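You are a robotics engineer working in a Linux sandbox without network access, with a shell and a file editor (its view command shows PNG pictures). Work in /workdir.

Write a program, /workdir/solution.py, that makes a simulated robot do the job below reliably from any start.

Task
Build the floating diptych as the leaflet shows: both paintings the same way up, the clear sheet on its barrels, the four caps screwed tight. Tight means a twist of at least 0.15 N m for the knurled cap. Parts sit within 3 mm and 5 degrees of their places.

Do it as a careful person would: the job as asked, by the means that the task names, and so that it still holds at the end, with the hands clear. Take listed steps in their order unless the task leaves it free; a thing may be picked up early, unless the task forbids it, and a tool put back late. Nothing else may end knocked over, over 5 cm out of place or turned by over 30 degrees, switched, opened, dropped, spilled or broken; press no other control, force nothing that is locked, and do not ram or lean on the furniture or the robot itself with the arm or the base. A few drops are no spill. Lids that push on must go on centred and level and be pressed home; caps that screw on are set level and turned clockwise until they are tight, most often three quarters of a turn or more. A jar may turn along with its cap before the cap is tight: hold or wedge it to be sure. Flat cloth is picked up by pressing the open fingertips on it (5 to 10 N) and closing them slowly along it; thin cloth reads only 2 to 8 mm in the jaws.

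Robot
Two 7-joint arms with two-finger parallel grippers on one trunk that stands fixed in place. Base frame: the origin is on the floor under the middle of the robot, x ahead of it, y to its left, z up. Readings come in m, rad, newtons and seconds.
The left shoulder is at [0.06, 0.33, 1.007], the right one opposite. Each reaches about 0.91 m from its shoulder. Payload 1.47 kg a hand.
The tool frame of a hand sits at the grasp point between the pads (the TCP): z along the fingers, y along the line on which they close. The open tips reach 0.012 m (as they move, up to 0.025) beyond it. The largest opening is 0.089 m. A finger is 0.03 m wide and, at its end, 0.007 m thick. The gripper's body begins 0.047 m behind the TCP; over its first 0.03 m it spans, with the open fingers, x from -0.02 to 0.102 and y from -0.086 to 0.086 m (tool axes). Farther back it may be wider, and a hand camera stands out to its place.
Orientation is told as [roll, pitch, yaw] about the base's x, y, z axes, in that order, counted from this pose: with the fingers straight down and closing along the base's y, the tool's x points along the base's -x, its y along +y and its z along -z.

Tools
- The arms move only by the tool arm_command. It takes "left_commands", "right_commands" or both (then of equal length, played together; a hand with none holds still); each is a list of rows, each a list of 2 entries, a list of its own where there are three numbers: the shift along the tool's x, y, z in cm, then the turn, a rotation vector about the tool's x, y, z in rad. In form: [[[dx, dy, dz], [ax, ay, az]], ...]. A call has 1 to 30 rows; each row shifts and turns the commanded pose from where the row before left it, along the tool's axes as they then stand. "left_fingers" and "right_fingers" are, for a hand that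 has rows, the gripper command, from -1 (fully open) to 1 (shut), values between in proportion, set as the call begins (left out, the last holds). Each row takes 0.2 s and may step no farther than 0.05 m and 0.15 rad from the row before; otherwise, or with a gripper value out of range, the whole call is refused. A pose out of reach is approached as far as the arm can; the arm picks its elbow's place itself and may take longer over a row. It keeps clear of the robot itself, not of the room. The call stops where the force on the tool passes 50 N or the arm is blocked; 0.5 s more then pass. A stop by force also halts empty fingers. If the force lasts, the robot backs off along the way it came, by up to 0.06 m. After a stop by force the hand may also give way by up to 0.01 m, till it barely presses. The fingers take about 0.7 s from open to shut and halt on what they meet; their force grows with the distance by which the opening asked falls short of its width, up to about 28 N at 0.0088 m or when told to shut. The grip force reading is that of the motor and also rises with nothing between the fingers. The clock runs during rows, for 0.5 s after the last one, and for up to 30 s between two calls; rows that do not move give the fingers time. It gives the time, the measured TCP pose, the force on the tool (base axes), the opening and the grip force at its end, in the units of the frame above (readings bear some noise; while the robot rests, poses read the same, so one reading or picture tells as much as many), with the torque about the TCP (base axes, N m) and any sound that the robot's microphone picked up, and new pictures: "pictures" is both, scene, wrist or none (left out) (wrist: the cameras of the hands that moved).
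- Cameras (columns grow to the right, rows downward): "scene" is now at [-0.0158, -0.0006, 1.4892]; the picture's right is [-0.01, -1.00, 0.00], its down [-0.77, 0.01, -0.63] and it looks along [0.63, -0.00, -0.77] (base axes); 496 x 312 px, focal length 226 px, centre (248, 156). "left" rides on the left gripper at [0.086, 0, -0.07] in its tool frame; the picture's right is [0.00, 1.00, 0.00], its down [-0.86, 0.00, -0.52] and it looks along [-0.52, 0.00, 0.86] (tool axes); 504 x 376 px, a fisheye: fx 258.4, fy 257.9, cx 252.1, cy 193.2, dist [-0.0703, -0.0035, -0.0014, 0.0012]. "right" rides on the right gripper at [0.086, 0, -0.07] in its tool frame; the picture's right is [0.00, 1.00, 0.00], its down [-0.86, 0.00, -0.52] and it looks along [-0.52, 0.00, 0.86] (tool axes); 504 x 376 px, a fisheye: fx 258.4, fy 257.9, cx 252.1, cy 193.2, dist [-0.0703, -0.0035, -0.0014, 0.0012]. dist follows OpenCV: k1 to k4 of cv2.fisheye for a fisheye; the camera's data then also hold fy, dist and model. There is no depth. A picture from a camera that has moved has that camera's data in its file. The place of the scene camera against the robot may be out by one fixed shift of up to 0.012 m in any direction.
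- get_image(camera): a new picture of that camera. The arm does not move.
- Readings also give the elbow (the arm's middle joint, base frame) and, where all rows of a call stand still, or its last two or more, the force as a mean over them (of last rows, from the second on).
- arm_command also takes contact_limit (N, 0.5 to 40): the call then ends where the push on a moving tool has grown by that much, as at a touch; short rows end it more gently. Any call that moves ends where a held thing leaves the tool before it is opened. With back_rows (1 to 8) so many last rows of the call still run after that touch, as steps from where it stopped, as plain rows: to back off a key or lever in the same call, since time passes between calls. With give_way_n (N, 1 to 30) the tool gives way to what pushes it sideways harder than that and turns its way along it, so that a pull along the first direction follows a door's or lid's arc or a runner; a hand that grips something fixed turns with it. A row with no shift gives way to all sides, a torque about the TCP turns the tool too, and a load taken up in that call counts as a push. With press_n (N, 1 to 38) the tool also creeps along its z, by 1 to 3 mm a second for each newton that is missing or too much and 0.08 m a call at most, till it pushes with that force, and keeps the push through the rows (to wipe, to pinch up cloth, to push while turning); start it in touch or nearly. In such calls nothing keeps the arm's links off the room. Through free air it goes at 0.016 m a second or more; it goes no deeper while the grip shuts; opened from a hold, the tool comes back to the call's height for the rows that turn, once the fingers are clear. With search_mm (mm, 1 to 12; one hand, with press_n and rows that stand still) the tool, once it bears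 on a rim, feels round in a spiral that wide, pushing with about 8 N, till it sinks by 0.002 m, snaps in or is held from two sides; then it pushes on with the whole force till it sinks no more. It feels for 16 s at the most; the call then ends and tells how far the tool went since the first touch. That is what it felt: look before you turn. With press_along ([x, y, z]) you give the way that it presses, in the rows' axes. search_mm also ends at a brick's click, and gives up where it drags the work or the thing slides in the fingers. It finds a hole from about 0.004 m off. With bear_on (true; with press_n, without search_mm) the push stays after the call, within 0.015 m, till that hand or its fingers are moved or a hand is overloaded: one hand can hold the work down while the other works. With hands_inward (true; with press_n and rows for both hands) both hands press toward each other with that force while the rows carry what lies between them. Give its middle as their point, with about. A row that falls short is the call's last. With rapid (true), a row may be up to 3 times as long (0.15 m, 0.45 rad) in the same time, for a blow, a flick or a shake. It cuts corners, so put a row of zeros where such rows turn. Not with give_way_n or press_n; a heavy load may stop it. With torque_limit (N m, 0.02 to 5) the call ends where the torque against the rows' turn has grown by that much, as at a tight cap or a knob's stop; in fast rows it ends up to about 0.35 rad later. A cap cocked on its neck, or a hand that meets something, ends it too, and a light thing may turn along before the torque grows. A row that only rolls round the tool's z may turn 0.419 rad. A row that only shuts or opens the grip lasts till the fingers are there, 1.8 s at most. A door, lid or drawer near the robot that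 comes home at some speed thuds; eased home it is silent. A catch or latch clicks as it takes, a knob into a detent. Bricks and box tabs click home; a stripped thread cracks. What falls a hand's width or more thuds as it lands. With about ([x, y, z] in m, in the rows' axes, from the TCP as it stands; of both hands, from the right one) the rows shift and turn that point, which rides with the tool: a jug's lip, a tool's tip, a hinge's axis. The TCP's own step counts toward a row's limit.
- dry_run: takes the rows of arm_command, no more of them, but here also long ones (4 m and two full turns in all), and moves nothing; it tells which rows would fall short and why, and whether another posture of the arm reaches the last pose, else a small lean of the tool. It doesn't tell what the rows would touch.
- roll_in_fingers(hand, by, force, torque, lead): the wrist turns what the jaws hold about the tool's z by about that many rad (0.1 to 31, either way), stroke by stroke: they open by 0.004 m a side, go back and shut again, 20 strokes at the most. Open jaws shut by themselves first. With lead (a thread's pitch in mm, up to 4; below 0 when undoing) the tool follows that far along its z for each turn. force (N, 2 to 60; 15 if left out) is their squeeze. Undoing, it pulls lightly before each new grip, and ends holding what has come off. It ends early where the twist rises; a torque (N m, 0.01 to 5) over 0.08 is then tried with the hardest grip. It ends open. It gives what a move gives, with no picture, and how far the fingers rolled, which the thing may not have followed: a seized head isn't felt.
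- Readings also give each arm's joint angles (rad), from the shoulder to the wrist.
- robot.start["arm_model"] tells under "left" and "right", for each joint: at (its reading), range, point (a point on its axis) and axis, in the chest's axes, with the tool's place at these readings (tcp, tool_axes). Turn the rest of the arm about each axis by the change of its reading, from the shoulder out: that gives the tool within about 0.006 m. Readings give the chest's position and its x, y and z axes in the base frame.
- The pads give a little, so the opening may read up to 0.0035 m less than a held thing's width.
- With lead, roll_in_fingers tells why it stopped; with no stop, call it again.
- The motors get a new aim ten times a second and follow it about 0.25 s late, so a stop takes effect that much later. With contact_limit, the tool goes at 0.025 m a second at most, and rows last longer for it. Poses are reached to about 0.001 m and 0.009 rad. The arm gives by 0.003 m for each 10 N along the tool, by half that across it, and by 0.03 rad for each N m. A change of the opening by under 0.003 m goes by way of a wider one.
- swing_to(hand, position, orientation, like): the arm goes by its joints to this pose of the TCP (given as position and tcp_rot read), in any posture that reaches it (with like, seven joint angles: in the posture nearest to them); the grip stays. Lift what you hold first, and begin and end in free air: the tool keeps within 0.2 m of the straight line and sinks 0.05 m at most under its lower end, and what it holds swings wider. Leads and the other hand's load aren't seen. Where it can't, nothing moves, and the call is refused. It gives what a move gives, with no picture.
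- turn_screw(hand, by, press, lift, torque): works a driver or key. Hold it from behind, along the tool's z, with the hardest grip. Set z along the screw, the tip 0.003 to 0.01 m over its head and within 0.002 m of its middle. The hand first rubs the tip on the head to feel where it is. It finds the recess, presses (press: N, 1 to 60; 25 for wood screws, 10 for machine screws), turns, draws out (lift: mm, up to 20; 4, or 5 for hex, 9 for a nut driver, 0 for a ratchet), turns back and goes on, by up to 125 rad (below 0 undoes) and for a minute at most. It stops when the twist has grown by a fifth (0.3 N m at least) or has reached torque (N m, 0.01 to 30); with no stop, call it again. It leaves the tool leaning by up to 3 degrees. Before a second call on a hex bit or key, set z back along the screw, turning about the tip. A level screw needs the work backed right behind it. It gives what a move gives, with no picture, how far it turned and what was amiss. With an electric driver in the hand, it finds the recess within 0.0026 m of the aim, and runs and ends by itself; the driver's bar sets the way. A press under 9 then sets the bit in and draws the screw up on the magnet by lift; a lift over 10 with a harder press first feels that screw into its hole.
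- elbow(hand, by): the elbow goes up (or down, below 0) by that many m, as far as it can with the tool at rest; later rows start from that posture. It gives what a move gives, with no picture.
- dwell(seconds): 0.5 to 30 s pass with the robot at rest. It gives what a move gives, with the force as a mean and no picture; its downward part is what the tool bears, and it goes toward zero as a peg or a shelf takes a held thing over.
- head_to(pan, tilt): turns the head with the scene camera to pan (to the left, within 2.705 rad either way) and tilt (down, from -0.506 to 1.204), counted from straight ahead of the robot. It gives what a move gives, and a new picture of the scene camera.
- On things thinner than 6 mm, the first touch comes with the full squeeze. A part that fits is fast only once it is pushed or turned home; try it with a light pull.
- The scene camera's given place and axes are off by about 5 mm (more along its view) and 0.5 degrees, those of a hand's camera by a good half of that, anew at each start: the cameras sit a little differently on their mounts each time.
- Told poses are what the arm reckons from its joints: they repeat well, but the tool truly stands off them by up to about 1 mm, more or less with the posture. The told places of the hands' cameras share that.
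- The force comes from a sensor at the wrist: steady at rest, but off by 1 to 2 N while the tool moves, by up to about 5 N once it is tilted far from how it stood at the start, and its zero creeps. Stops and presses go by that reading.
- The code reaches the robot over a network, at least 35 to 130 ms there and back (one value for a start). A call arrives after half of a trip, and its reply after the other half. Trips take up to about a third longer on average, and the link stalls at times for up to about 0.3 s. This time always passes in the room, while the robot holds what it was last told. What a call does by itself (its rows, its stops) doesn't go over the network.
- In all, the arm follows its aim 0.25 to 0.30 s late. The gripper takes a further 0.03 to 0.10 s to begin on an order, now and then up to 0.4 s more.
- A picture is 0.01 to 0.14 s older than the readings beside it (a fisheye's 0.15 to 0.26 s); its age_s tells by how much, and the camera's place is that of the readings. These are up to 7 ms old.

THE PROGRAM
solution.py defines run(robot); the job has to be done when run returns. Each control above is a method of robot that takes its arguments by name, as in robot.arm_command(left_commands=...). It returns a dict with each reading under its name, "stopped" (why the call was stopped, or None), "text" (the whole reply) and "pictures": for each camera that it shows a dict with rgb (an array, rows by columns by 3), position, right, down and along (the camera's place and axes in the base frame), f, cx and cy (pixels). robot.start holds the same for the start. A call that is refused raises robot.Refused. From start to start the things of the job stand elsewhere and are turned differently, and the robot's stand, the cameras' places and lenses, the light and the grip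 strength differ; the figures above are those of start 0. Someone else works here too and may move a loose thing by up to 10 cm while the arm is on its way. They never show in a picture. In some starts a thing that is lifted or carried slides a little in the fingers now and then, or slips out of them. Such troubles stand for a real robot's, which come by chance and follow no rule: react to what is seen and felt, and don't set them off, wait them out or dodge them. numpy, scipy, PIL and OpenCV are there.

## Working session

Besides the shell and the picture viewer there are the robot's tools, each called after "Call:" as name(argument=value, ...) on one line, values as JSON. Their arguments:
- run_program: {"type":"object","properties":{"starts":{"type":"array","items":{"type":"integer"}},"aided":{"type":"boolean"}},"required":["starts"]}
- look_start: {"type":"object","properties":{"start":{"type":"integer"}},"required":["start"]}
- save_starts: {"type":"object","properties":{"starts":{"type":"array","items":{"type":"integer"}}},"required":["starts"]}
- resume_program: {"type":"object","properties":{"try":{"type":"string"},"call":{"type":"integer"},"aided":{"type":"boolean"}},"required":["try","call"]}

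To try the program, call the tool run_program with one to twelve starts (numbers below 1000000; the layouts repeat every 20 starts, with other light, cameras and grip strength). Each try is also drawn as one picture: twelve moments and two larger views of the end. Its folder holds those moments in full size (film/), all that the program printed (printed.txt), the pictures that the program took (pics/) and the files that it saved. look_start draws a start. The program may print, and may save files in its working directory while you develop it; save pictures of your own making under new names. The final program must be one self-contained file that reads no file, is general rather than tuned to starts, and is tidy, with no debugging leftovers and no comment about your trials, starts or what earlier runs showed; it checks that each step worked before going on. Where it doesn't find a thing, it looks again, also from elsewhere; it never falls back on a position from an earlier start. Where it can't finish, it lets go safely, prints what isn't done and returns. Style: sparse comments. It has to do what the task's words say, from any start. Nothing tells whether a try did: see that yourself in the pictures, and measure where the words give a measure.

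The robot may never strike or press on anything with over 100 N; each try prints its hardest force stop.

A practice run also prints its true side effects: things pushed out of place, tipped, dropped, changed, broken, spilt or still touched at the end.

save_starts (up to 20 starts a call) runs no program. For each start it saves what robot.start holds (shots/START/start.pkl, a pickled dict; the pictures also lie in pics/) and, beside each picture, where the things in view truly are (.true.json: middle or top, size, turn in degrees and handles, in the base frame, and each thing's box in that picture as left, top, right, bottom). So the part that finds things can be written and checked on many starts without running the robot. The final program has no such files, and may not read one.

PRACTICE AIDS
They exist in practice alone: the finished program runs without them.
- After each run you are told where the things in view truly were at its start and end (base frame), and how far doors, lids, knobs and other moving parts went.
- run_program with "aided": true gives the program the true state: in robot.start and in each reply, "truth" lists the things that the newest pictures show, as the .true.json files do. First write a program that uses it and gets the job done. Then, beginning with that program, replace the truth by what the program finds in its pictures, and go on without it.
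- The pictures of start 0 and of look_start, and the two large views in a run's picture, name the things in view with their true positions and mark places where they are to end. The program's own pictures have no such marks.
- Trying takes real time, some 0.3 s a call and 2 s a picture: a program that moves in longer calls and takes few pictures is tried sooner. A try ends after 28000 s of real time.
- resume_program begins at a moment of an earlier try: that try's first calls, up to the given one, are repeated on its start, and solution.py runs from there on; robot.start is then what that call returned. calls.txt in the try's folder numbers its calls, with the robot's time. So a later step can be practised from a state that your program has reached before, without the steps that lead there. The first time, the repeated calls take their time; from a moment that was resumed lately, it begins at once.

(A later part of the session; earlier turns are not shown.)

```bash
cd /workdir; ls; wc -l src/*.py; cat src/10_head.py src/20_view.py
```

```text
build.py
chk.py
ds.py
e1.py
ed.py
kin.py
lg.sh
mont.py
mounts.pkl
pics
rp.py
runs
shots
sm.py
solution.py
src
src_v1
src_v2
src_v3
start0
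t1.py
t10.py
t11.py
t12.py
t13.py
t14.py
t15.py
t16.py
t17.py
t18.py
t19.py
t2.py
t20.py
t21.py
t22.py
t23.py
t24.py
t25.py
t26.py
t27.py
t28.py
t29.py
t3.py
t30.py
t31.py
t32.py
t33.py
t4.py
t5.py
t6.py
t7.py
t8.py
t9.py
tr.py
v
vt.py
  183 src/10_head.py
  235 src/20_view.py
  153 src/30_shapes.py
  216 src/40_scene.py
  206 src/50_arm.py
  512 src/60_job.py
  189 src/70_sheet.py
   41 src/base0.py
  103 src/base1.py
   28 src/cam.py
   73 src/debug.py
 1939 total
"""Builds the floating diptych: paintings, spacer barrels, clear sheet, knurled caps.

Poses come from fitting the things' outlines to pictures of the hand cameras, whose mounts
are first calibrated on the plaque. One hand fetches each small part; both carry the sheet.
"""
import copy
import functools
import itertools
import math
import re
from dataclasses import dataclass
from typing import Callable

import cv2
import numpy as np
from scipy.ndimage import gaussian_filter, gaussian_filter1d, maximum_filter
from scipy.spatial.transform import Rotation

cv2.setNumThreads(1)

PI = math.pi
EX, EY, EZ = np.eye(3)

# The kit, in metres. Boxes are given by half sizes; the plaque's x points to the paintings' skies.
KIT = {"summer": 1, "evening": 1, "barrel": 4, "cap": 4}
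PLAQUE = np.array([0.080, 0.110, 0.009])
BEVEL = 0.001
POCKET = np.array([0.046, 0.029, 0.002])
POCKET_Y = {"summer": 0.037, "evening": -0.037}
STUDS = [np.array([x, y, 0.0]) for x in (0.06, -0.06) for y in (0.09, -0.09)]
STUD_R, STUD_HEIGHT = 0.0025, 0.033
CANVAS = np.array([0.045, 0.028, 0.0075])
BORDER = 0.002
SHEET = np.array([0.080, 0.110, 0.002])
SHEET_HEIGHT = 0.024
SHEET_RIM = np.array([0.001, 0.001, 0.0002])
BOARD = np.array([0.165, 0.440, 0.0045])
BARREL_R, BARREL_BORE, BARREL_H = 0.0095, 0.0033, 0.022
CAP_R, CAP_H = 0.0125, 0.014
THREAD_LENGTH, THREAD_LEAD_MM = 0.003, 0.8
LEAFLET_HALF_WIDTH, LEAFLET_HEIGHT, LEAFLET_DEPTH, LEAFLET_LEAN = 0.21, 0.265, 0.195, 0.48
TABLE_GUESS = 0.74

HAND_CAMERA = np.array([0.086, 0.0, -0.07])
FULL_OPENING = 0.0889
CRUISE, HOVER = 0.07, 0.058
TIGHT = 0.22
BITE, SQUEEZE = 0.018, 0.008
NOTCH = (BITE + 2 * SHEET[2]) / math.sqrt(2)


class Mishap(Exception):
    """A step went wrong and can be tried again."""


class Stuck(Exception):
    """The job can't be finished."""


# ---------------------------------------------------------------- geometry

def rot(vector):
    return cv2.Rodrigues(np.asarray(vector, float))[0]


def rotvec(matrix):
    return Rotation.from_matrix(matrix).as_rotvec()


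def norm(v):
    return np.linalg.norm(v, axis=-1)


def unit(v):
    return v / (norm(v)[..., None] + 1e-12)


def wrap(angle):
    return (angle + PI) % (2 * PI) - PI


def heading(v):
    return math.atan2(v[1], v[0])


def apart(a, b):
    return math.hypot(a[0] - b[0], a[1] - b[1])


def corners(half):
    return np.array(list(itertools.product((-1, 1), repeat=3))) * half


def turn_between(a, b):
    """The shortest rotation vector from one unit vector to another."""
    return unit(np.cross(a, b)) * math.acos(np.clip(a @ b, -1, 1))


def yaws(middle, count, step):
    return [rot(EZ * (middle + k * step)) for k in range(-count, count + 1)]


def tool_axes(facing, pitch=0.0):
    """Fingers down and the camera toward facing; pitch raises the camera's side."""
    return rot(EZ * facing) @ rot(-EY * pitch) @ np.diag([1.0, -1.0, -1.0])


@dataclass
class Pose:
    p: np.ndarray
    R: np.ndarray

    @staticmethod
    def flat(p, yaw=0.0):
        return Pose(np.array(p, float), rot(EZ * yaw))

    def __matmul__(self, other):
        return Pose(self.at(other.p), self.R @ other.R)

    def at(self, local):
        return self.p + np.asarray(local) @ self.R.T

    def local(self, points):
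        return (np.asarray(points) - self.p) @ self.R

    def inverse(self):
        return Pose(-self.p @ self.R, self.R.T)

    def moved(self, shift):
        return Pose(self.p + shift, self.R)

    def levelled(self):
        return Pose(self.p, rot(turn_between(self.R[:, 2], EZ)) @ self.R)

    def toward(self, other, share):
        return Pose(self.p + share * (other.p - self.p), self.R @ rot(share * rotvec(self.R.T @ other.R)))

    def angle_to(self, other):
        return float(norm(rotvec(self.R.T @ other.R)))

    @property
    def yaw(self):
        return heading(self.R[:, 0])

    @property
    def tilt(self):
        return math.acos(min(1.0, abs(self.R[2, 2])))


def solid(pose, half, round_=False):
    """A box, or a cylinder along z, as a function that gives the distance of points from it."""
    def distance(points):
        q = np.abs(pose.local(points))
        beyond = np.stack([norm(q[..., :2]), q[..., 2]], -1) - half[1:] if round_ else q - half
        return norm(np.maximum(beyond, 0)) + np.minimum(beyond.max(-1), 0)
    return distance


def fingertip(width):
    """How far the fingertips reach beyond the TCP at this opening."""
    return float(np.interp(width, [0, 0.012, 0.025, 0.04, 0.056, 0.07, 0.089],
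                           [0.0245, 0.0254, 0.0254, 0.0245, 0.022, 0.0189, 0.0124]))


def finger_blocks(width):
    """The fingers and their links as (low, high) corners in tool axes."""
    tip, half = fingertip(width), width / 2
    return [(np.minimum(a, b), np.maximum(a, b)) for s in (-1, 1) for a, b in (
        ([-0.015, s * half, tip - 0.012], [0.015, s * (half + 0.0075), tip]),
        ([-0.016, s * half, tip - 0.05], [0.016, s * (half + 0.011), tip - 0.012]),
        ([-0.018, s * half, tip - 0.07], [0.018, s * (half + 0.026), tip - 0.042]),
        ([-0.018, s * half, -0.085], [0.018, s * (half + 0.046), tip - 0.06]))]


@functools.lru_cache(maxsize=None)
def hand_points(*widths):
    """Points that fill the hand, with its fingers at these openings, in tool axes."""
    blocks = [(low, high, 0.012 if high[2] > -0.02 else 0.025) for w in widths for low, high in finger_blocks(w)]
    blocks += [([-0.022, -0.046, -0.15], [0.04, 0.046, -0.047], 0.035),
               ([0.04, -0.025, -0.105], [0.104, 0.025, -0.047], 0.025),
               ([-0.042, -0.042, -0.30], [0.042, 0.042, -0.12], 0.045)]
    return np.array([point for low, high, step in blocks for point in itertools.product(
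        *(np.linspace(a, b, math.ceil((b - a) / step) + 1) for a, b in zip(low, high)))])


# ---------------------------------------------------------------- pictures

class View:
    """A picture with its camera. The mount is the camera's true offset from its told pose."""

    def __init__(self, picture, mount=None, tool=None, width=None):
        self.image = picture["rgb"].astype(np.float32)
        u, _, vt = np.linalg.svd(np.array([picture[k] for k in ("right", "down", "along")], float).T)
        self.told = Pose(np.array(picture["position"], float) if tool is None else tool.at(HAND_CAMERA), u @ vt)
        self.focal = np.array([picture["f"], picture.get("fy", picture["f"])])
        self.centre = np.array([picture["cx"], picture["cy"]]) - 0.5
        self.dist = picture.get("dist")
        self.tool, self.width = tool, width
        self.set_mount(np.zeros(6) if mount is None else mount)
        self.clear = np.ones(self.image.shape[:2], np.uint8)
        if tool is not None:
            self.hide_hand()
        self.clear[[0, -1], :] = self.clear[:, [0, -1]] = 0

    def set_mount(self, mount):
        self.eye = self.told @ Pose(mount[:3], rot(mount[3:]))

    def hide_hand(self):
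        rows, columns = np.indices(self.clear.shape)
        self.clear[np.hypot(columns - self.centre[0], rows - self.centre[1]) > 0.99 * self.focal[0]] = 0
        self.clear[int(self.centre[1] + 0.53 * self.focal[1]):] = 0
        for low, high in finger_blocks(self.width):
            self.hide(self.tool.at((low + high) / 2 + corners((high - low) / 2)))

    def hide(self, points):
        """Leaves out the part of the picture that the hull of these points covers."""
        hull = cv2.convexHull(np.clip(self.project(points), -2000, 2000).round().astype(np.int32))
        cv2.fillConvexPoly(self.clear, hull, 0)

    def without(self, hulls):
        view = copy.copy(self)
        view.clear = self.clear.copy()
        for points in hulls:
            view.hide(points)
        return view

    def project(self, points):
        q = self.eye.local(points)
        if self.dist is None:
            return q[..., :2] / np.maximum(q[..., 2:], 1e-3) * self.focal + self.centre
        radius = np.hypot(q[..., 0], q[..., 1]) + 1e-12
        angle = np.minimum(np.arctan2(radius, q[..., 2]), 1.6)
        bent = angle * np.polyval([*self.dist[::-1], 1], angle ** 2)
        return q[..., :2] * (bent / radius)[..., None] * self.focal + self.centre

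    def slide(self, point, z):
        """The point at height z that lies on the same line of sight."""
        ray = np.asarray(point) - self.eye.p
        return self.eye.p + ray * (z - self.eye.p[2]) / ray[..., 2:]

    def sample(self, uv):
        """Colours at these pixel places (an array of rows), and whether each is unhidden."""
        uv = uv.astype(np.float32)
        return (cv2.remap(self.image, uv, None, cv2.INTER_LINEAR),
                cv2.remap(self.clear, uv, None, cv2.INTER_NEAREST) > 0)

    def laid_flat(self, middle, half_count, step):
        """The picture on the level plane through middle; rows run along x and columns along y."""
        x, y = (np.arange(-n, n + 1) * step for n in half_count)
        uv = self.project(middle + np.stack(np.broadcast_arrays(x[:, None], y, 0.0), -1))
        colours, clear = self.sample(cv2.resize(uv, None, fx=2, fy=2))
        clear = cv2.erode(clear.astype(np.float32), np.ones((5, 5)))[::2, ::2]
        return cv2.resize(colours, uv.shape[1::-1], interpolation=cv2.INTER_AREA), clear


# ---------------------------------------------------------------- fitting outlines

LIGHT = np.array([0.3, 0.5, 0.2])
WARM = np.array([1.0, 0.0, -1.0])
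GOLD = np.array([0.5, 0.5, -1.0])
GREEN = np.array([-0.6, 1.4, -0.6])


def edge(points, along, outward, tint):
    """Outline samples: place, direction, the side on which the tint falls off, and the tint."""
    return np.stack(np.broadcast_arrays(points, along, outward, tint), 1)


def sides(half):
    """A rectangle's sides as (outward normal, its distance, direction, half length)."""
    return [(s * n, half[i], t, half[1 - i]) for i, (n, t) in enumerate(((EX, EY), (EY, EX))) for s in (-1, 1)]


def line(middle, along, half, outward, tint, spacing):
    steps = np.linspace(-half, half, max(2, round(2 * half / spacing) + 1))
    return edge(middle + steps[:, None] * along, along, outward, tint)


def ring(centre, radius, tint, count, dark_inside=False):
    angle = np.arange(count) * 2 * PI / count
    out = np.stack([np.cos(angle), np.sin(angle), 0 * angle], 1)
    return edge(centre + radius * out, np.cross(EZ, out), -out if dark_inside else out, tint)


def turned_outline(eye, profile, tint, count):
    """The silhouette of a round part, from the (radius, height) corners of its profile."""
    sight = unit(eye)
    u = unit(np.cross(sight, EZ + [1e-3, 2e-3, 0]))
    angle = np.arange(72) * PI / 36
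    out = np.stack([np.cos(angle), np.sin(angle), 0 * angle], 1)
    rims = np.concatenate([radius * out + height * EZ for radius, height in profile])
    flat = (rims - eye) @ np.stack([u, np.cross(sight, u)], 1) / ((eye - rims) @ sight)[:, None]
    order = cv2.convexHull((flat * 1e3).astype(np.float32), returnPoints=False).ravel()
    order = np.r_[order, order[0]]
    run = np.r_[0, np.cumsum(norm(np.diff(flat[order], axis=0)))]
    points = np.stack([np.interp(np.arange(count) * run[-1] / count, run, c) for c in rims[order].T], 1)
    along = np.roll(points, -1, 0) - np.roll(points, 1, 0)
    return [edge(points, unit(along), unit(points), tint)]


@dataclass
class Fit:
    pose: Pose
    share: float
    count: int
    error: np.ndarray
    mount: np.ndarray = None

    def good(self, share=0.6, count=12):
        return self.share >= share and self.count >= count


def find_edges(view, pose, outline, reach):
    """Looks across each outline sample for the strongest edge within reach pixels."""
    samples = np.concatenate(outline(pose.local(view.eye.p)))
    local, tint = samples[:, 0], samples[:, 3]
    uv = view.project(pose.at(local))
    along = unit(view.project(pose.at(local + 1e-4 * samples[:, 1])) - uv)
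    normal = along[:, ::-1] * [1, -1]
    normal *= np.sign(((view.project(pose.at(local + 1e-4 * samples[:, 2])) - uv) * normal).sum(1))[:, None]
    steps = np.arange(-reach - 2, reach + 2.01, 0.5)
    across = uv[:, None] + steps[:, None] * normal[:, None]
    colours, clear = zip(*(view.sample(across + k * along[:, None]) for k in (-1, 0, 1)))
    colours, clear = np.mean(colours, 0), clear[1]
    slope = -gaussian_filter1d(colours, 1.5, axis=1, order=1, mode="nearest") * 2
    fall = (slope * tint[:, None]).sum(-1) / (colours.mean((1, 2))[:, None] + 25)
    peak = np.zeros_like(clear)
    peak[:, 1:-1] = (fall[:, 1:-1] >= fall[:, :-2]) & (fall[:, 1:-1] > fall[:, 2:])
    merit = np.minimum(fall, 0.12) * np.exp(-0.5 * (steps / reach) ** 2) * (peak & clear & (np.abs(steps) <= reach))
    rows, best = np.arange(len(uv)), np.clip(np.argmax(merit, 1), 1, len(steps) - 2)
    before, at, after = (fall[rows, best + k] for k in (-1, 0, 1))
    offset = steps[best] + 0.25 * (before - after) / np.minimum(before - 2 * at + after, -1e-9)
    weight = np.clip((at - 0.008) / 0.03, 0, 1) * (merit[rows, best] > 0)
    usable = clear[:, np.abs(steps) <= 2.5].all(1)
    found = uv + np.clip(offset, -reach, reach)[:, None] * normal
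    return local[usable], normal[usable], found[usable], weight[usable]


def fit(views, outline, start, spread, reaches=(6, 3, 2), axes=np.eye(3), mount=None, blur=0.25):
    """Fits a pose to the pictures, within the spread (shift, then turn) about the start.

    With a mount given, the camera's mount is fitted as well. A last unknown takes up the
    blur that widens bright shapes.
    """
    prior = np.r_[spread, blur, [0.005] * 3 + [0.01] * 3 if mount is not None else []]
    x, pose = np.zeros(len(prior)), start
    weight = residual = np.zeros(0)
    normal_matrix = np.diag(prior ** -2)
    for reach in reaches:
        seen = [find_edges(view, pose, outline, reach) for view in views]
        if sum(len(s[0]) for s in seen) < 4:
            return Fit(start, 0.0, 0, prior[:6], mount)
        for _ in range(4):
            rows, residual = [], []
            for view, (local, normal, found, _) in zip(views, seen):
                points = pose.at(local)
                uv = view.project(points)
                g = np.stack([((view.project(points + 1e-5 * e) - uv) * normal).sum(1) for e in np.eye(3)], 1) / 1e-5
                row = [g @ axes, np.cross(points - pose.p, g) @ axes, np.ones((len(g), 1))]
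                if mount is not None:
                    row += [-g @ view.eye.R, -np.cross(points - view.eye.p, g) @ view.eye.R]
                rows.append(np.hstack(row))
                residual.append(((found - uv) * normal).sum(1) - x[6])
            jacobian, residual = np.vstack(rows), np.concatenate(residual)
            weight = np.concatenate([s[3] for s in seen])
            robust = weight / (1 + (residual / (0.22 * reach)) ** 2) / 0.5 ** 2
            normal_matrix = jacobian.T @ (jacobian * robust[:, None]) + np.diag(prior ** -2)
            x += np.linalg.solve(normal_matrix, jacobian.T @ (robust * residual) - x / prior ** 2)
            pose = Pose(start.p + axes @ x[:3], rot(axes @ x[3:6]) @ start.R)
            if mount is not None:
                for view in views:
                    view.set_mount(mount + x[7:])
    agree = (np.abs(residual) < 0.9) & (weight > 0.15)
    error = np.sqrt(np.diag(np.linalg.inv(normal_matrix)))[:6]
    return Fit(pose, float(agree.mean()), int(agree.sum()), error, None if mount is None else mount + x[7:])


def level_spread(shift, height, turn):
    return [shift, shift, height, 1e-5, 1e-5, turn]


def search(view, outline, middle, half, step, turns, count=1, least=0.15, top=0.0):
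    """Slides an outline over the picture, laid flat at top over middle; gives (score, pose) pairs."""
    shapes, level = [], middle + EZ * top
    for turn in turns:
        pose = Pose(middle, turn)
        samples = np.concatenate(outline(pose.local(view.eye.p)))
        points = pose.at(samples[:, 0])
        flat = view.slide(points, level[2])
        along, outward = (view.slide(points + 1e-4 * samples[:, k] @ pose.R.T, level[2]) - flat for k in (1, 2))
        normal = np.cross(along, EZ)
        normal *= np.sign((normal * outward).sum(1))[:, None]
        sector = np.round(np.arctan2(normal[:, 1], normal[:, 0]) * 8 / PI).astype(int) % 16
        shapes.append((np.round((flat - middle)[:, :2] / step).astype(int), sector, samples[:, 3]))
    margin = np.max([np.abs(offsets).max(0) for offsets, _, _ in shapes], 0)
    inner = np.round(np.broadcast_to(half, 2) / step).astype(int)
    colours, clear = view.laid_flat(level, inner + margin, step)
    slopes = np.stack(np.gradient(colours, axis=(0, 1)), 2) / (colours.mean(-1) + 25)[..., None, None]
    slopes *= clear[..., None, None]
    responses, size = {}, 2 * inner + 1
    best, best_turn = np.full(size, -1.0, np.float32), np.zeros(size, int)
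    for index, shape in enumerate(shapes):
        total, seen = np.zeros((2, *size), np.float32)
        for offset, sector, tint in zip(*shape):
            key = sector, tuple(tint)
            if key not in responses:
                fall = -(slopes[:, :, 0] * math.cos(sector * PI / 8) + slopes[:, :, 1] * math.sin(sector * PI / 8))
                fall = fall @ tint
                responses[key] = (fall / (np.abs(fall) + 0.03)).astype(np.float32)
            window = tuple(slice(a, a + n) for a, n in zip(offset + margin, size))
            total += responses[key][window]
            seen += clear[window]
        score = total / np.maximum(seen, 0.7 * len(shape[0]))
        best_turn[score > best] = index
        best = np.maximum(best, score)
    tops = np.argwhere((best >= maximum_filter(best, int(margin.min()) | 1)) & (best > least))
    tops = sorted(map(tuple, tops), key=lambda at: -best[at])[:count]
    return [(float(best[at]), Pose(middle + np.r_[(at - inner) * step, 0], turns[best_turn[at]])) for at in tops]
```

```bash
cd /workdir; cat src/30_shapes.py src/40_scene.py
```

```text
# ---------------------------------------------------------------- the things' outlines

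def plaque_skyline(eye):
    """The bevelled edges that face away from the camera; the origin is the middle of the top face."""
    return [line(n * (d - BEVEL) if d - eye @ n > eye[2] else n * d - EZ * BEVEL, t, length - 0.003, n, WARM, 0.005)
            for n, d, t, length in sides(PLAQUE) if eye @ n < d]


def plaque_outline(eye):
    return plaque_skyline(eye) + [line(n * d - (n + EZ) * BEVEL / 2, t, length - 0.003, n, LIGHT + WARM, 0.008)
                                  for n, d, t, length in sides(PLAQUE) if eye @ n >= d]


def empty_plaque_outline(eye):
    return plaque_outline(eye) + [line(EY * y + n * d, t, length - 0.004, n, LIGHT, 0.008)
                                  for y in POCKET_Y.values() for n, d, t, length in sides(POCKET)]


def board_outline(eye):
    return [line(n * d, t, length - 0.01, n, -WARM, 0.012) for n, d, t, length in sides(BOARD)]


def leaflet_outline(eye, share=1.0):
    """The leaflet's origin is the middle of its foot; it leans back along x."""
    up = np.array([math.sin(LEAFLET_LEAN), 0, math.cos(LEAFLET_LEAN)])
    half = share * LEAFLET_HEIGHT / up[2] / 2
    return [line(0.001 * EZ, EY, LEAFLET_HALF_WIDTH, -up, LIGHT, 0.012),
            *(line(s * LEAFLET_HALF_WIDTH * EY + half * up, up, half, s * EY, LIGHT, 0.008) for s in (-1, 1))]


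def sheet_outline(eye):
    """The foot of each side that faces the camera, else its top edge."""
    half = SHEET + SHEET_RIM
    return [line(n * d + EZ * half[2] * np.sign(d - eye @ n), t, length - 0.003, n, GREEN, 0.005)
            for n, d, t, length in sides(half)]


def stud_outline(eye):
    return turned_outline(eye, [(STUD_R, -STUD_HEIGHT / 2), (STUD_R, STUD_HEIGHT / 2)], LIGHT, 36)


def painting_outline(eye):
    """Both edges of the white border, but not the outer one above a side that faces the camera."""
    return [line(EZ * CANVAS[2] + n * (d - inset), t, length - 0.004, way * n, LIGHT, 0.004)
            for n, d, t, length in sides(CANVAS) for inset, way in ((0, 1), (BORDER, -1))
            if inset or eye @ n < d + 0.03 * eye[2]]


def barrel_rim(_):
    return [ring(EZ * BARREL_H / 2, BARREL_R, LIGHT, 24)]


def barrel_outline(eye):
    return barrel_rim(eye) + [ring(EZ * BARREL_H / 2, BARREL_BORE, LIGHT, 16, dark_inside=True)]


def lying_barrel_outline(eye):
    """The bright side of a barrel whose axis lies along x, and its bore if that faces the camera."""
    half, tint = BARREL_H / 2, LIGHT + WARM
    angle = math.atan2(eye[2], eye[1]) + math.acos(BARREL_R / norm(eye[1:])) * np.array([-1, *np.linspace(-0.6, 0.6, 7), 1])
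    out = np.stack([0 * angle, np.cos(angle), np.sin(angle)], 1)
    parts = [line(BARREL_R * n, EX, half - 0.002, n, tint, 0.003) for n in out[[0, -1]]]
    parts += [edge(BARREL_R * out[1:-1] + s * half * EX, np.cross(EX, out[1:-1]), s * EX, tint) for s in (-1, 1)]
    if abs(eye[0]) - half > 0.4 * norm(eye):
        bore = ring(EZ * half * np.sign(eye[0]), BARREL_BORE, LIGHT, 6, dark_inside=True)
        parts.append(np.concatenate([bore[:, :3, ::-1], bore[:, 3:]], 1))
    return parts


def cap_outline(eye):
    half = CAP_H / 2
    profile = [(CAP_R - 0.001, -half), (CAP_R, 0.001 - half), (CAP_R, half - 0.001), (CAP_R - 0.001, half)]
    return turned_outline(eye, profile, GOLD, 40)


@dataclass(frozen=True, eq=False)
class Kind:
    """A kind of loose part: its shape, how it is searched for and how it is gripped."""
    name: str
    outline: Callable
    half: np.ndarray
    round: bool
    face: float
    turns: list
    step: float
    least_score: float
    least_share: float
    tilts: tuple
    opening: float
    tip_height: float

    @property
    def width(self):
        return 2 * self.half[1]

    def extent(self, axes, direction):
        """How far the part reaches from its centre in this direction."""
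        d = np.abs(direction @ axes)
        return float(np.hypot(*d[:2]) * self.half[0] + d[2] * self.half[2] if self.round else d @ self.half)


PAINTING = Kind("painting", painting_outline, CANVAS, False, face=CANVAS[2], turns=yaws(0, 22, PI / 45), step=0.0015,
                least_score=0.19, least_share=0.8, tilts=(0.1, 0.19, 0.28), opening=0.074, tip_height=0.006)
BARREL = Kind("barrel", barrel_outline, np.array([BARREL_R, BARREL_R, BARREL_H / 2]), True, face=BARREL_H / 2,
              turns=[np.eye(3)], step=0.0012, least_score=0.45, least_share=0.75, tilts=(), opening=0.034,
              tip_height=0.007)
LYING = Kind("barrel", lying_barrel_outline, np.array([BARREL_H / 2, BARREL_R, BARREL_R]), False, face=0.0,
             turns=yaws(0, 6, PI / 13), step=0.0015, least_score=0.5, least_share=0.6, tilts=(), opening=0.036,
             tip_height=0.003)
CAP = Kind("cap", cap_outline, np.array([CAP_R, CAP_R, CAP_H / 2]), True, face=0.0, turns=[np.eye(3)], step=0.0015,
           least_score=0.6, least_share=0.5, tilts=(0.58,), opening=0.042, tip_height=0.003)
KINDS = (PAINTING, BARREL, LYING, CAP)


@dataclass(eq=False)
class Part:
    kind: Kind
    pose: Pose
    name: str
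    score: float = 1.0

    def rank(self):
        return self.score + 0.35 * (self.kind is PAINTING)

    def solid(self):
        return solid(self.pose, self.kind.half, self.kind.round)

    def hull(self, margin=0.0):
        return self.pose.at(corners(self.kind.half + margin))


def is_brassy(view, pose):
    colours, _ = view.sample(view.project(pose.p + np.r_[corners(0.003), corners(0.006)])[None])
    red, _, blue = np.log(colours[0].T + 3)
    return np.percentile(red - blue, 80) > 0.35


def read_painting(view, part):
    """Names a painting by the hues of its ends and turns its x to the sky; false if they are alike."""
    patch = np.array([[x, y, CANVAS[2]] for x in (0.028, 0.033, 0.038) for y in np.linspace(-0.02, 0.02, 7)])
    hues = []
    for end in (1, -1):
        colours, _ = view.sample(view.project(part.pose.at(patch * [end, 1, 1]))[None])
        red, green, blue = np.log(np.median(colours[0], 0) + 3)
        hues.append(np.array([red - green, blue - green]))
    match = {"summer": (hues[0] - hues[1]) @ [0.0, 1.0], "evening": (hues[0] - hues[1]) @ [0.95, -0.3]}
    part.name = max(match, key=lambda name: abs(match[name]))
    if match[part.name] < 0:
        part.pose = part.pose @ Pose.flat([0, 0, 0], PI)
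    log("read", part.name, {k: round(float(v), 2) for k, v in match.items()})
    return abs(match[part.name]) > 0.25


# ---------------------------------------------------------------- what lies where

class Scene:
    """The board, plaque, leaflet and sheet, the loose parts and the parts built in so far."""

    def __init__(self):
        self.board = self.plaque = self.leaflet = self.sheet = None
        self.sheet_on = False
        self.sightings = []
        self.refuted = []
        self.seats = []

    @property
    def loose(self):
        """The likeliest sightings, as many of each name as are still to be built in."""
        ranked = sorted(self.sightings, key=Part.rank, reverse=True)
        return [part for name, count in KIT.items() for part in
                [p for p in ranked if p.name == name][:count - sum(seat.name == name for seat in self.seats)]]

    @property
    def table(self):
        return self.board.p[2] - 2 * BOARD[2]

    @property
    def cruise(self):
        return self.board.p[2] + CRUISE

    def built(self):
        return [Part(part.kind, self.plaque @ part.pose, part.name) for part in self.seats]

    def ledges(self):
        """The raised surfaces, from low to high, as (top face, half size, height of the step)."""
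        tops = [(self.plaque, PLAQUE)]
        if self.sheet_on:
            tops = [(self.plaque.moved(EZ * (SHEET_HEIGHT + SHEET[2])), SHEET)]
        ledges = [(self.board, BOARD, 2 * BOARD[2])] + [(top, half, top.p[2] - self.board.p[2]) for top, half in tops]
        return ledges + [(part.pose.moved(EZ * CANVAS[2]), CANVAS, 2 * (CANVAS[2] - POCKET[2]))
                         for part in self.built() if part.kind is PAINTING and not self.sheet_on]

    def height(self, point):
        tops = [top.p[2] for top, half, _ in self.ledges() if (np.abs(top.local(point)) < half)[:2].all()]
        return max(tops, default=self.table)

    def may_lie_at(self, point):
        x, y, _ = self.board.local(point)
        under_sheet = (np.abs(self.sheet.local(point)) < SHEET - 0.015)[:2].all() and not self.sheet_on
        return -BOARD[0] - 0.06 < x < BOARD[0] + 0.28 and abs(y) < BOARD[1] + 0.25 and not under_sheet

    def leaflet_hull(self):
        back = LEAFLET_HEIGHT * math.tan(LEAFLET_LEAN)
        return self.leaflet.at([[x, s * (LEAFLET_HALF_WIDTH + 0.003), z] for s in (-1, 1)
                                for x, z in ((-0.003, 0), (back, LEAFLET_HEIGHT), (LEAFLET_DEPTH, 0))])

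    def from_leaflet(self, points):
        half = np.array([LEAFLET_DEPTH / 2, LEAFLET_HALF_WIDTH, LEAFLET_HEIGHT / 2])
        block = solid(self.leaflet @ Pose.flat(half * [1, 0, 1]), half)(points)
        face = self.leaflet.local(points) @ [-math.cos(LEAFLET_LEAN), 0, math.sin(LEAFLET_LEAN)]
        return np.maximum(block, face) - 0.005

    def room(self, points, but=None):
        """The least distance from these points to anything that stands on the table."""
        points = points.reshape(-1, 3)
        least = self.from_leaflet(points).min()
        low = points[points[:, 2] < self.cruise + 0.02]
        if len(low):
            solids = [part.solid() for part in self.loose + self.built() if part is not but]
            solids += [solid(self.plaque.moved(-EZ * 0.013), PLAQUE)]
            solids += [solid(self.plaque @ Pose.flat(stud), np.array([0.003, 0.003, STUD_HEIGHT]), True) for stud in STUDS]
            if self.sheet is not None and not self.sheet_on:
                solids += [solid(self.sheet.moved(-EZ * 0.023), SHEET + EZ * 0.023)]
            least = min(least, *(distance(low).min() for distance in solids))
        return least

    def headroom(self, points):
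        """The least height of these points over the surface below them."""
        floor = np.full(len(points), self.table)
        for top, half, _ in self.ledges():
            floor[(np.abs(top.local(points)) < half + 0.002)[:, :2].all(1)] = top.p[2]
        return (points[:, 2] - floor).min()

    def level_rests(self, view, kind, seen):
        """Where a part on this line of sight would stand on each surface that can bear it."""
        rests = []
        for level in sorted({self.table, *(top.p[2] for top, _, _ in self.ledges())}):
            p = view.slide(seen.at(EZ * kind.face), level + kind.half[2] + kind.face) - EZ * kind.face
            rest = Pose(p, seen.levelled().R)
            footprint = rest.at(corners(kind.half - 0.004))
            if any(abs(self.height(p + nudge) - level) < 1e-4 for nudge in corners(0.004)) \
                    and max(map(self.height, footprint)) < level + 1e-4:
                rests.append(rest)
        return rests

    def tipped_rests(self, view, kind, seen):
        """How a part on this line of sight would lie if it leant on the edge of the board or plaque."""
        rests = []
        for top, half, drop in self.ledges():
            local = top.local(seen.p)[:2]
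            beyond = np.abs(local) - half[:2]
            way = np.maximum(beyond, 0) if beyond.min() > 0 else beyond == beyond.max()
            outward = top.R[:, :2] @ unit(way * np.sign(local))
            extent = kind.extent(seen.R, outward)
            if -0.006 < beyond.max() < extent + 0.004:
                for tilt in kind.tilts:
                    axes = rot(np.cross(EZ, outward) * tilt) @ seen.R
                    z = top.p[2] - drop + kind.extent(axes, EZ)
                    rests.append(Pose(view.slide(seen.at(EZ * kind.face), z + kind.face) - axes[:, 2] * kind.face, axes))
        return rests

    def spot(self, view, kinds, middle, half, on_plaque=False):
        """Notes the loose parts that the picture shows about middle, on the plaque or else beside it."""
        hulls = [self.leaflet_hull(), *(part.hull(0.002) for part in self.built() if part.kind.round)]
        level = self.height(self.plaque.p) + 0.002
        if not on_plaque:
            hulls.append(self.plaque.at(corners(PLAQUE + 0.002) - EZ * PLAQUE[2]))
            level = self.table + BOARD[2]
        view = view.without(hulls)
        for kind in kinds:
            centre = np.r_[middle[:2], level + kind.half[2]]
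            for score, pose in search(view, kind.outline, centre, half, kind.step, kind.turns, 8, kind.least_score, kind.face):
                found = fit([view], kind.outline, pose, level_spread(0.004, 0.004, 0.1), (3, 2))
                if not (self.may_lie_at(pose.p) and found.good(0.35, 25 if kind is PAINTING else 9)):
                    continue
                pose = (self.level_rests(view, kind, found.pose) or [found.pose])[0]
                if any(built.kind is kind and apart(built.pose.p, pose.p) < 0.02 for built in self.built()):
                    continue
                doubts = sum(old.kind.name == kind.name and apart(old.pose.p, pose.p) < 0.02 for old in self.refuted)
                part = Part(kind, pose, kind.name, (score - kind.least_score) * found.share - 0.15 * doubts)
                if read_painting(view, part) if kind is PAINTING else not (kind is LYING and is_brassy(view, pose)):
                    self.note(part)

    def note(self, new):
        """Of two sightings in one place, keeps the likelier."""
        def covers(a, b):
            doubtful = a.kind is PAINTING and b.kind is not PAINTING and a.score < 0.1
            return not doubtful and a.solid()(np.r_[b.pose.p[:2], a.pose.p[2]]) < 0.008

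        rivals = [old for old in self.sightings if covers(old, new) or covers(new, old)]
        if all(new.rank() > old.rank() for old in rivals):
            self.sightings = [old for old in self.sightings if old not in rivals] + [new]

    def forget(self, part):
        self.sightings = [other for other in self.sightings if other is not part]

    def refute(self, part):
        """Forgets a sighting that came to nothing, and trusts later ones in its place less."""
        self.forget(part)
        self.refuted.append(part)

    def readings(self, view, kind, guess):
        """Fits of a part near the guess, standing level or leaning on a ledge, as (merit, kind, fit)."""
        groups = [yaws(guess.yaw, 3, 0.05)] if kind is PAINTING else [[turn] for turn in kind.turns]
        least = max(0.15, kind.least_score - 0.1)
        for _, seen in itertools.chain(*(search(view, kind.outline, guess.p, 0.014, 0.001, turns, 1, least, kind.face)
                                         for turns in groups)):
            if kind is LYING and is_brassy(view, seen):
                continue
            level_rests, tipped_rests = self.level_rests(view, kind, seen), self.tipped_rests(view, kind, seen)
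            for rest in level_rests:
                level = fit([view], kind.outline, rest, level_spread(0.003, 0.001, 0.1), (3, 2, 2))
                merit = level.share + 0.06 - 50 * abs(level.pose.p[2] - rest.p[2])
                level.pose.p = view.slide(level.pose.at(EZ * kind.face), rest.p[2] + kind.face) - EZ * kind.face
                yield merit, kind, level
            for rest in tipped_rests + [seen] * (kind is PAINTING or not (tipped_rests or level_rests)):
                for _, pose in search(view, kind.outline, rest.p, 0.008, 0.001, [rest.R], top=kind.face):
                    tipped = fit([view], kind.outline, pose, [0.004, 0.004, 0.002, 0.1, 0.1, 0.05], (5, 4, 3, 2, 2))
                    yield tipped.share, kind, tipped

    def tumbled_painting(self, view, middle, half):
        """The best fit of a painting that may lie askew on top of other things."""
        view = view.without(part.hull(0.001) for part in self.built())
        best, floor = Fit(Pose.flat(middle), 0.0, 0, None), self.height(middle) + CANVAS[2]
        for rise, lean in itertools.product((0.0, 0.012, -0.012, 0.024), (0 * EX, EX, -EX, EY, -EY)):
            turns = [turn @ rot(0.25 * lean) for turn in PAINTING.turns]
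            for _, pose in search(view, painting_outline, np.r_[middle[:2], floor + rise], half, 0.002, turns, 2, top=CANVAS[2]):
                found = fit([view], painting_outline, pose, [0.004, 0.004, 0.006, 0.15, 0.15, 0.05], (6, 5, 4, 3, 2, 2))
                best = found if found.count > best.count else best
            if best.good(0.95, 80):
                break
        log("tumbled", best.pose.p, round(best.pose.tilt, 2), round(best.share, 2), best.count)
        return best

    def examine(self, view, part):
        """Measures a part from close by; tells whether it is still there."""
        view = view.without([self.leaflet_hull(), *(built.hull() for built in self.built() if built.kind.round)])
        kinds = (BARREL, LYING, CAP) if part.name == "barrel" else (part.kind,)
        tries = [entry for kind in kinds for entry in self.readings(view, kind, part.pose)]
        log("examine", part.name, [(k.name[0] + "L" * (k is LYING), round(float(m), 2), round(f.pose.tilt, 2), round(f.share, 2), f.count) for m, k, f in tries])
        if part.kind is PAINTING and not any(found.good(0.9) for _, _, found in tries):
            found = self.tumbled_painting(view, part.pose.p, 0.04)
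            tries.append((found.share - 0.05, PAINTING, found))
        tries = [entry for entry in tries if entry[2].good(entry[1].least_share)]
        if tries:
            _, part.kind, best = max(tries, key=lambda entry: entry[0])
            part.pose, part.name, part.score = best.pose, part.kind.name, 1.0
            log("  is", part.name, part.pose.p, round(part.pose.yaw, 2), round(part.pose.tilt, 2))
            if part.kind is not PAINTING or read_painting(view, part):
                return True
        self.refute(part)
        return False

    def track_plaque(self, view, hidden=()):
        """Measures the plaque anew, by the sheet once that is on; gives how far it moved, or None if unseen."""
        view = view.without([*hidden, *(part.hull() for part in self.loose + self.built() if part.kind is not PAINTING)])
        outline, rise, blur = (sheet_outline, SHEET_HEIGHT, 0.25) if self.sheet_on else (plaque_outline, 0.0, 1e-3)
        before = self.plaque.moved(EZ * rise)
        found = fit([view], outline, before, level_spread(0.0015, 1e-5, 0.015), (5, 3, 2), blur=blur)
        if not found.good(0.65, 20):
            for _, pose in search(view, outline, before.p, 0.13, 0.002, yaws(before.yaw, 16, 0.035), least=0.3):
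                found = fit([view], outline, pose, level_spread(0.004, 1e-5, 0.04), (6, 3, 2), blur=blur)
        log("plaque", (found.pose.p - before.p) * 1000, round(found.pose.yaw, 4), round(found.share, 2), found.count)
        if not found.good(0.65, 20):
            return None
        self.plaque = found.pose.moved(-EZ * rise)
        return max(apart(found.pose.at(stud), before.at(stud)) for stud in STUDS)
```

```bash
cd /workdir; cat src/50_arm.py
```

```text
# ---------------------------------------------------------------- the arms

WRIST_LENGTH, WRIST_OFFSET, ARM_SPAN = 0.247, 0.076, 0.636
TWIST_LIMIT = 2.7
ROW_SHIFT, ROW_TURN, ROWS = 0.045, 0.14, 30
TOUCHED = "as much as was asked"


def divide(between, start, goal, shift=ROW_SHIFT):
    """Poses from between(share) that lie no more than a row apart."""
    count = max(1, math.ceil(max(norm(goal.p - start.p) / shift, start.angle_to(goal) / ROW_TURN)))
    while True:
        poses = [between(k / count) for k in range(1, count)] + [goal]
        if all(a.angle_to(b) < ROW_TURN * 1.05 for a, b in zip([start] + poses, poses)):
            return poses
        count += 1 + count // 8


def rows(poses):
    steps = [a.inverse() @ b for a, b in zip(poses, poses[1:])]
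    return [[(step.p * 100).tolist(), rotvec(step.R).tolist()] for step in steps]


def play(paths, opening=None, rest=0, **options):
    """Moves the arms along their paths together; gives why they stopped short, if they did."""
    length = max(map(len, paths.values())) + rest
    paths = {arm: [arm.pose, *path] for arm, path in paths.items()}
    paths = {arm: (path + path[-1:] * length)[:length + 1] for arm, path in paths.items()}
    for first in range(0, length, ROWS):
        orders = {arm.side + "_commands": rows(path[first:first + ROWS + 1]) for arm, path in paths.items()}
        if opening is not None:
            orders.update({arm.side + "_fingers": 1 - 2 * opening / FULL_OPENING for arm in paths})
        reply = next(iter(paths)).robot.arm_command(**orders, **options)
        for arm in paths:
            arm.read(reply)
        log.move(paths, first, options, reply)
        if reply["stopped"]:
            return reply["stopped"]
    return None


def move(goals, shift=ROW_SHIFT, **options):
    """Straight moves of one hand or of both in step."""
    count = max(len(divide(functools.partial(arm.pose.toward, goal), arm.pose, goal, shift)) for arm, goal in goals.items())
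    return play({arm: [arm.pose.toward(goal, (k + 1) / count) for k in range(count)] for arm, goal in goals.items()}, **options)


def lower(goals, top, force=4.0):
    """Takes the hands to top above their goals, then down until they touch; gives where each ends from its goal."""
    heights = [top, *np.linspace(top, 0, math.ceil(top / 0.004) + 1)]
    stopped = play({arm: [goal.moved(EZ * z) for z in heights] for arm, goal in goals.items()}, contact_limit=force)
    if stopped and TOUCHED not in stopped:
        raise Mishap(stopped)
    return np.array([arm.pose.p - goal.p for arm, goal in goals.items()])


def feel_for_hole(goals, rim, through, force=4.0, probes=24):
    """Lowers a load that may be held up at rim over its goal, until it gets below through.

    After each miss the hands aim where the hole is then likeliest to be.
    """
    steps = np.arange(-16, 17) * 0.00025
    places = np.stack(np.broadcast_arrays(steps[:, None], steps, 0.0), -1)
    chance = (1 + (norm(places) / 0.0018) ** 2) ** -2.5
    for _ in range(probes):
        aim = places[np.unravel_index(gaussian_filter(chance, 2).argmax(), chance.shape)] - EZ * 0.003
        landed = aim + lower({arm: goal.moved(aim) for arm, goal in goals.items()}, rim + 0.006, force)
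        log("probe", aim[:2] * 1000, landed * 1000)
        if landed[:, 2].max() < through:
            return True
        chance *= 1 - 0.9 * np.exp(-(norm(places - landed.mean(0) * [1, 1, 0]) / 0.0009) ** 4)
    return False


class Arm:
    def __init__(self, robot, side, scene):
        self.robot, self.side, self.scene = robot, side, scene
        self.sign = 1 if side == "left" else -1
        self.shoulder = np.add(robot.start["chest position"], robot.start["arm_model"][side]["point"][1])
        self.home = Pose(self.shoulder + [0.24, self.sign * 0.2, 0.02], tool_axes(0.0))
        self.mount = np.zeros(6)
        self.load = np.zeros((0, 3))
        self.read(robot.start)

    def read(self, reply):
        axes = Rotation.from_euler("xyz", reply[self.side + "_tcp_rot"]).as_matrix() @ tool_axes(PI)
        self.pose = Pose(np.array(reply[self.side + "_position"], float), axes)
        self.width = reply[self.side + "_width"]
        self.swivel = reply[self.side + "_joint angles"][2]
        self.force = np.array(reply[self.side + "_force"], float)

    def look(self):
        reply = self.robot.get_image(camera=self.side)
        log.picture(self, reply)
        return View(reply["pictures"][self.side], self.mount, self.pose, self.width)

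    def move(self, goal, **options):
        return move({self: goal}, **options)

    def set_fingers(self, opening):
        return play({self: []}, opening, rest=4)

    def swing_home(self):
        """Brings the arm into the posture that all later moves keep: elbow up, camera outward."""
        like = [-self.sign * self.azimuth(self.home), -0.3, 0, 2.1, 0, 1.3, 0]
        orientation = Rotation.from_matrix(self.home.R @ tool_axes(PI).T).as_euler("xyz")
        self.read(self.robot.swing_to(hand=self.side, position=self.home.p.tolist(), orientation=orientation.tolist(), like=like))

    def go_home(self):
        if not self.is_at(self.home, 0.02):
            self.travel(self.home)
        if abs(self.swivel) > 0.3:
            self.swing_home()

    def azimuth(self, pose):
        return heading(pose.p - WRIST_LENGTH * pose.R[:, 2] - self.shoulder)

    def posture(self, pose):
        """The tool's lean from straight down, and its twist from facing away from the shoulder."""
        lean = turn_between(-EZ, pose.R[:, 2])
        return lean, wrap(heading(rot(-lean) @ pose.R[:, 0]) - self.azimuth(pose))

    def posed(self, p, lean, twist):
        azimuth = self.azimuth(Pose(p, rot(lean) @ tool_axes(0.0)))
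        return Pose(p, rot(lean) @ tool_axes(azimuth + twist))

    def wrist_joint(self, pose):
        outward = self.posed(pose.p, self.posture(pose)[0], 0.0).R[:, 0]
        return pose.p - WRIST_LENGTH * pose.R[:, 2] - WRIST_OFFSET * outward

    def reaches(self, pose, slack=0.0):
        wrist = pose.p - WRIST_LENGTH * pose.R[:, 2]
        return (norm(self.wrist_joint(pose) - self.shoulder) < ARM_SPAN + slack
                and apart(wrist, self.shoulder) > 0.16 - 2 * slack
                and abs(self.posture(pose)[1]) < TWIST_LIMIT + 20 * slack)

    def leaning(self, pose, about):
        """The pose, turned about a point by the least lean that brings it within reach."""
        axis = np.cross(unit((pose.p - self.shoulder) * [1, 1, 0]), EZ)
        for angle in sorted(np.arange(-0.4, 0.9, 0.08), key=abs):
            leant = Pose(about + rot(axis * angle) @ (pose.p - about), rot(axis * angle) @ pose.R)
            if self.reaches(leant):
                return leant
        raise Mishap("a viewpoint is out of reach")

    def points(self, pose, *widths):
        joint = self.wrist_joint(pose) + 0.055 * np.r_[np.eye(3), -np.eye(3), unit(corners(1))]
        return np.r_[pose.at(np.r_[hand_points(*(round(w, 3) for w in widths or [self.width])), self.load]), joint]

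    def load_hulls(self):
        return [self.pose.at(self.load)] if len(self.load) else []

    def raised(self, pose, *widths):
        """The pose straight above at which hand and load pass over everything but the leaflet."""
        return pose.moved(EZ * max(0.0, self.scene.cruise - self.points(pose, *widths)[:, 2].min()))

    def arc(self, start, goal):
        (lean_a, twist_a), (lean_b, twist_b) = self.posture(start), self.posture(goal)
        return divide(lambda s: self.posed(start.p + s * (goal.p - start.p), lean_a + s * (lean_b - lean_a),
                                           twist_a + s * (twist_b - twist_a)), start, goal)

    def route(self, goal, widths):
        """A way at cruising height to the goal, with detours if the leaflet or the shoulder is in between."""
        start = self.raised(self.pose, *widths)

        def gap(pose):
            return self.scene.from_leaflet(self.points(pose, *widths)).min()

        needed = min(0.02, gap(start) - 0.002, gap(goal) - 0.002)
        aside = [np.zeros(3)] + [self.scene.leaflet.R @ way * length for length in (0.07, 0.15) for way in
                                 (-EX, self.sign * EY, unit(self.sign * EY - EX), EX)]
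        for first, last in sorted(itertools.product(aside, aside), key=lambda pair: norm(np.array(pair)).sum()):
            stops = [self.pose, start, start.moved(first), goal.moved(last), goal]
            path = [self.raised(pose, *widths) if leg else pose for leg, (a, b) in enumerate(zip(stops, stops[1:]))
                    if norm(a.p - b.p) + a.angle_to(b) > 1e-6 for pose in self.arc(a, b)]
            if all(self.reaches(pose, 0.01) and gap(pose) >= min(needed, gap(self.pose)) for pose in path):
                return path or [goal]
        raise Mishap("there is no clear way for the hand")

    def travel(self, goal, opening=None):
        """Goes over the table to the goal, or to cruising height above it, and comes to rest."""
        widths = (self.width, opening or self.width)
        goal = self.raised(goal, *widths)
        path = self.route(goal, widths)
        path = [pose for a, b in zip([self.pose] + path, path) for pose in divide(functools.partial(a.toward, b), a, b, 0.049)]
        stopped = play({self: path}, opening, rest=2)
        if not stopped and not self.is_at(goal, 0.003):
            stopped = self.move(goal, rest=3)
        if stopped or not self.is_at(goal, 0.01):
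            raise Mishap(stopped or "the hand fell short")

    def is_at(self, pose, within):
        return norm(self.pose.p - pose.p) < within and self.pose.angle_to(pose) < 7 * within

    def lower(self, goal, top, force=4.0):
        """Comes straight down on the goal from top above it; gives how far short it stopped."""
        if not self.is_at(goal.moved(EZ * top), 0.008):
            self.move(goal.moved(EZ * top), shift=0.02)
        return lower({self: goal}, top, force)[0, 2]

    def let_go(self, opening):
        self.set_fingers(min(opening, FULL_OPENING))
        self.load = np.zeros((0, 3))
        self.move(self.raised(self.pose), rest=2)
```

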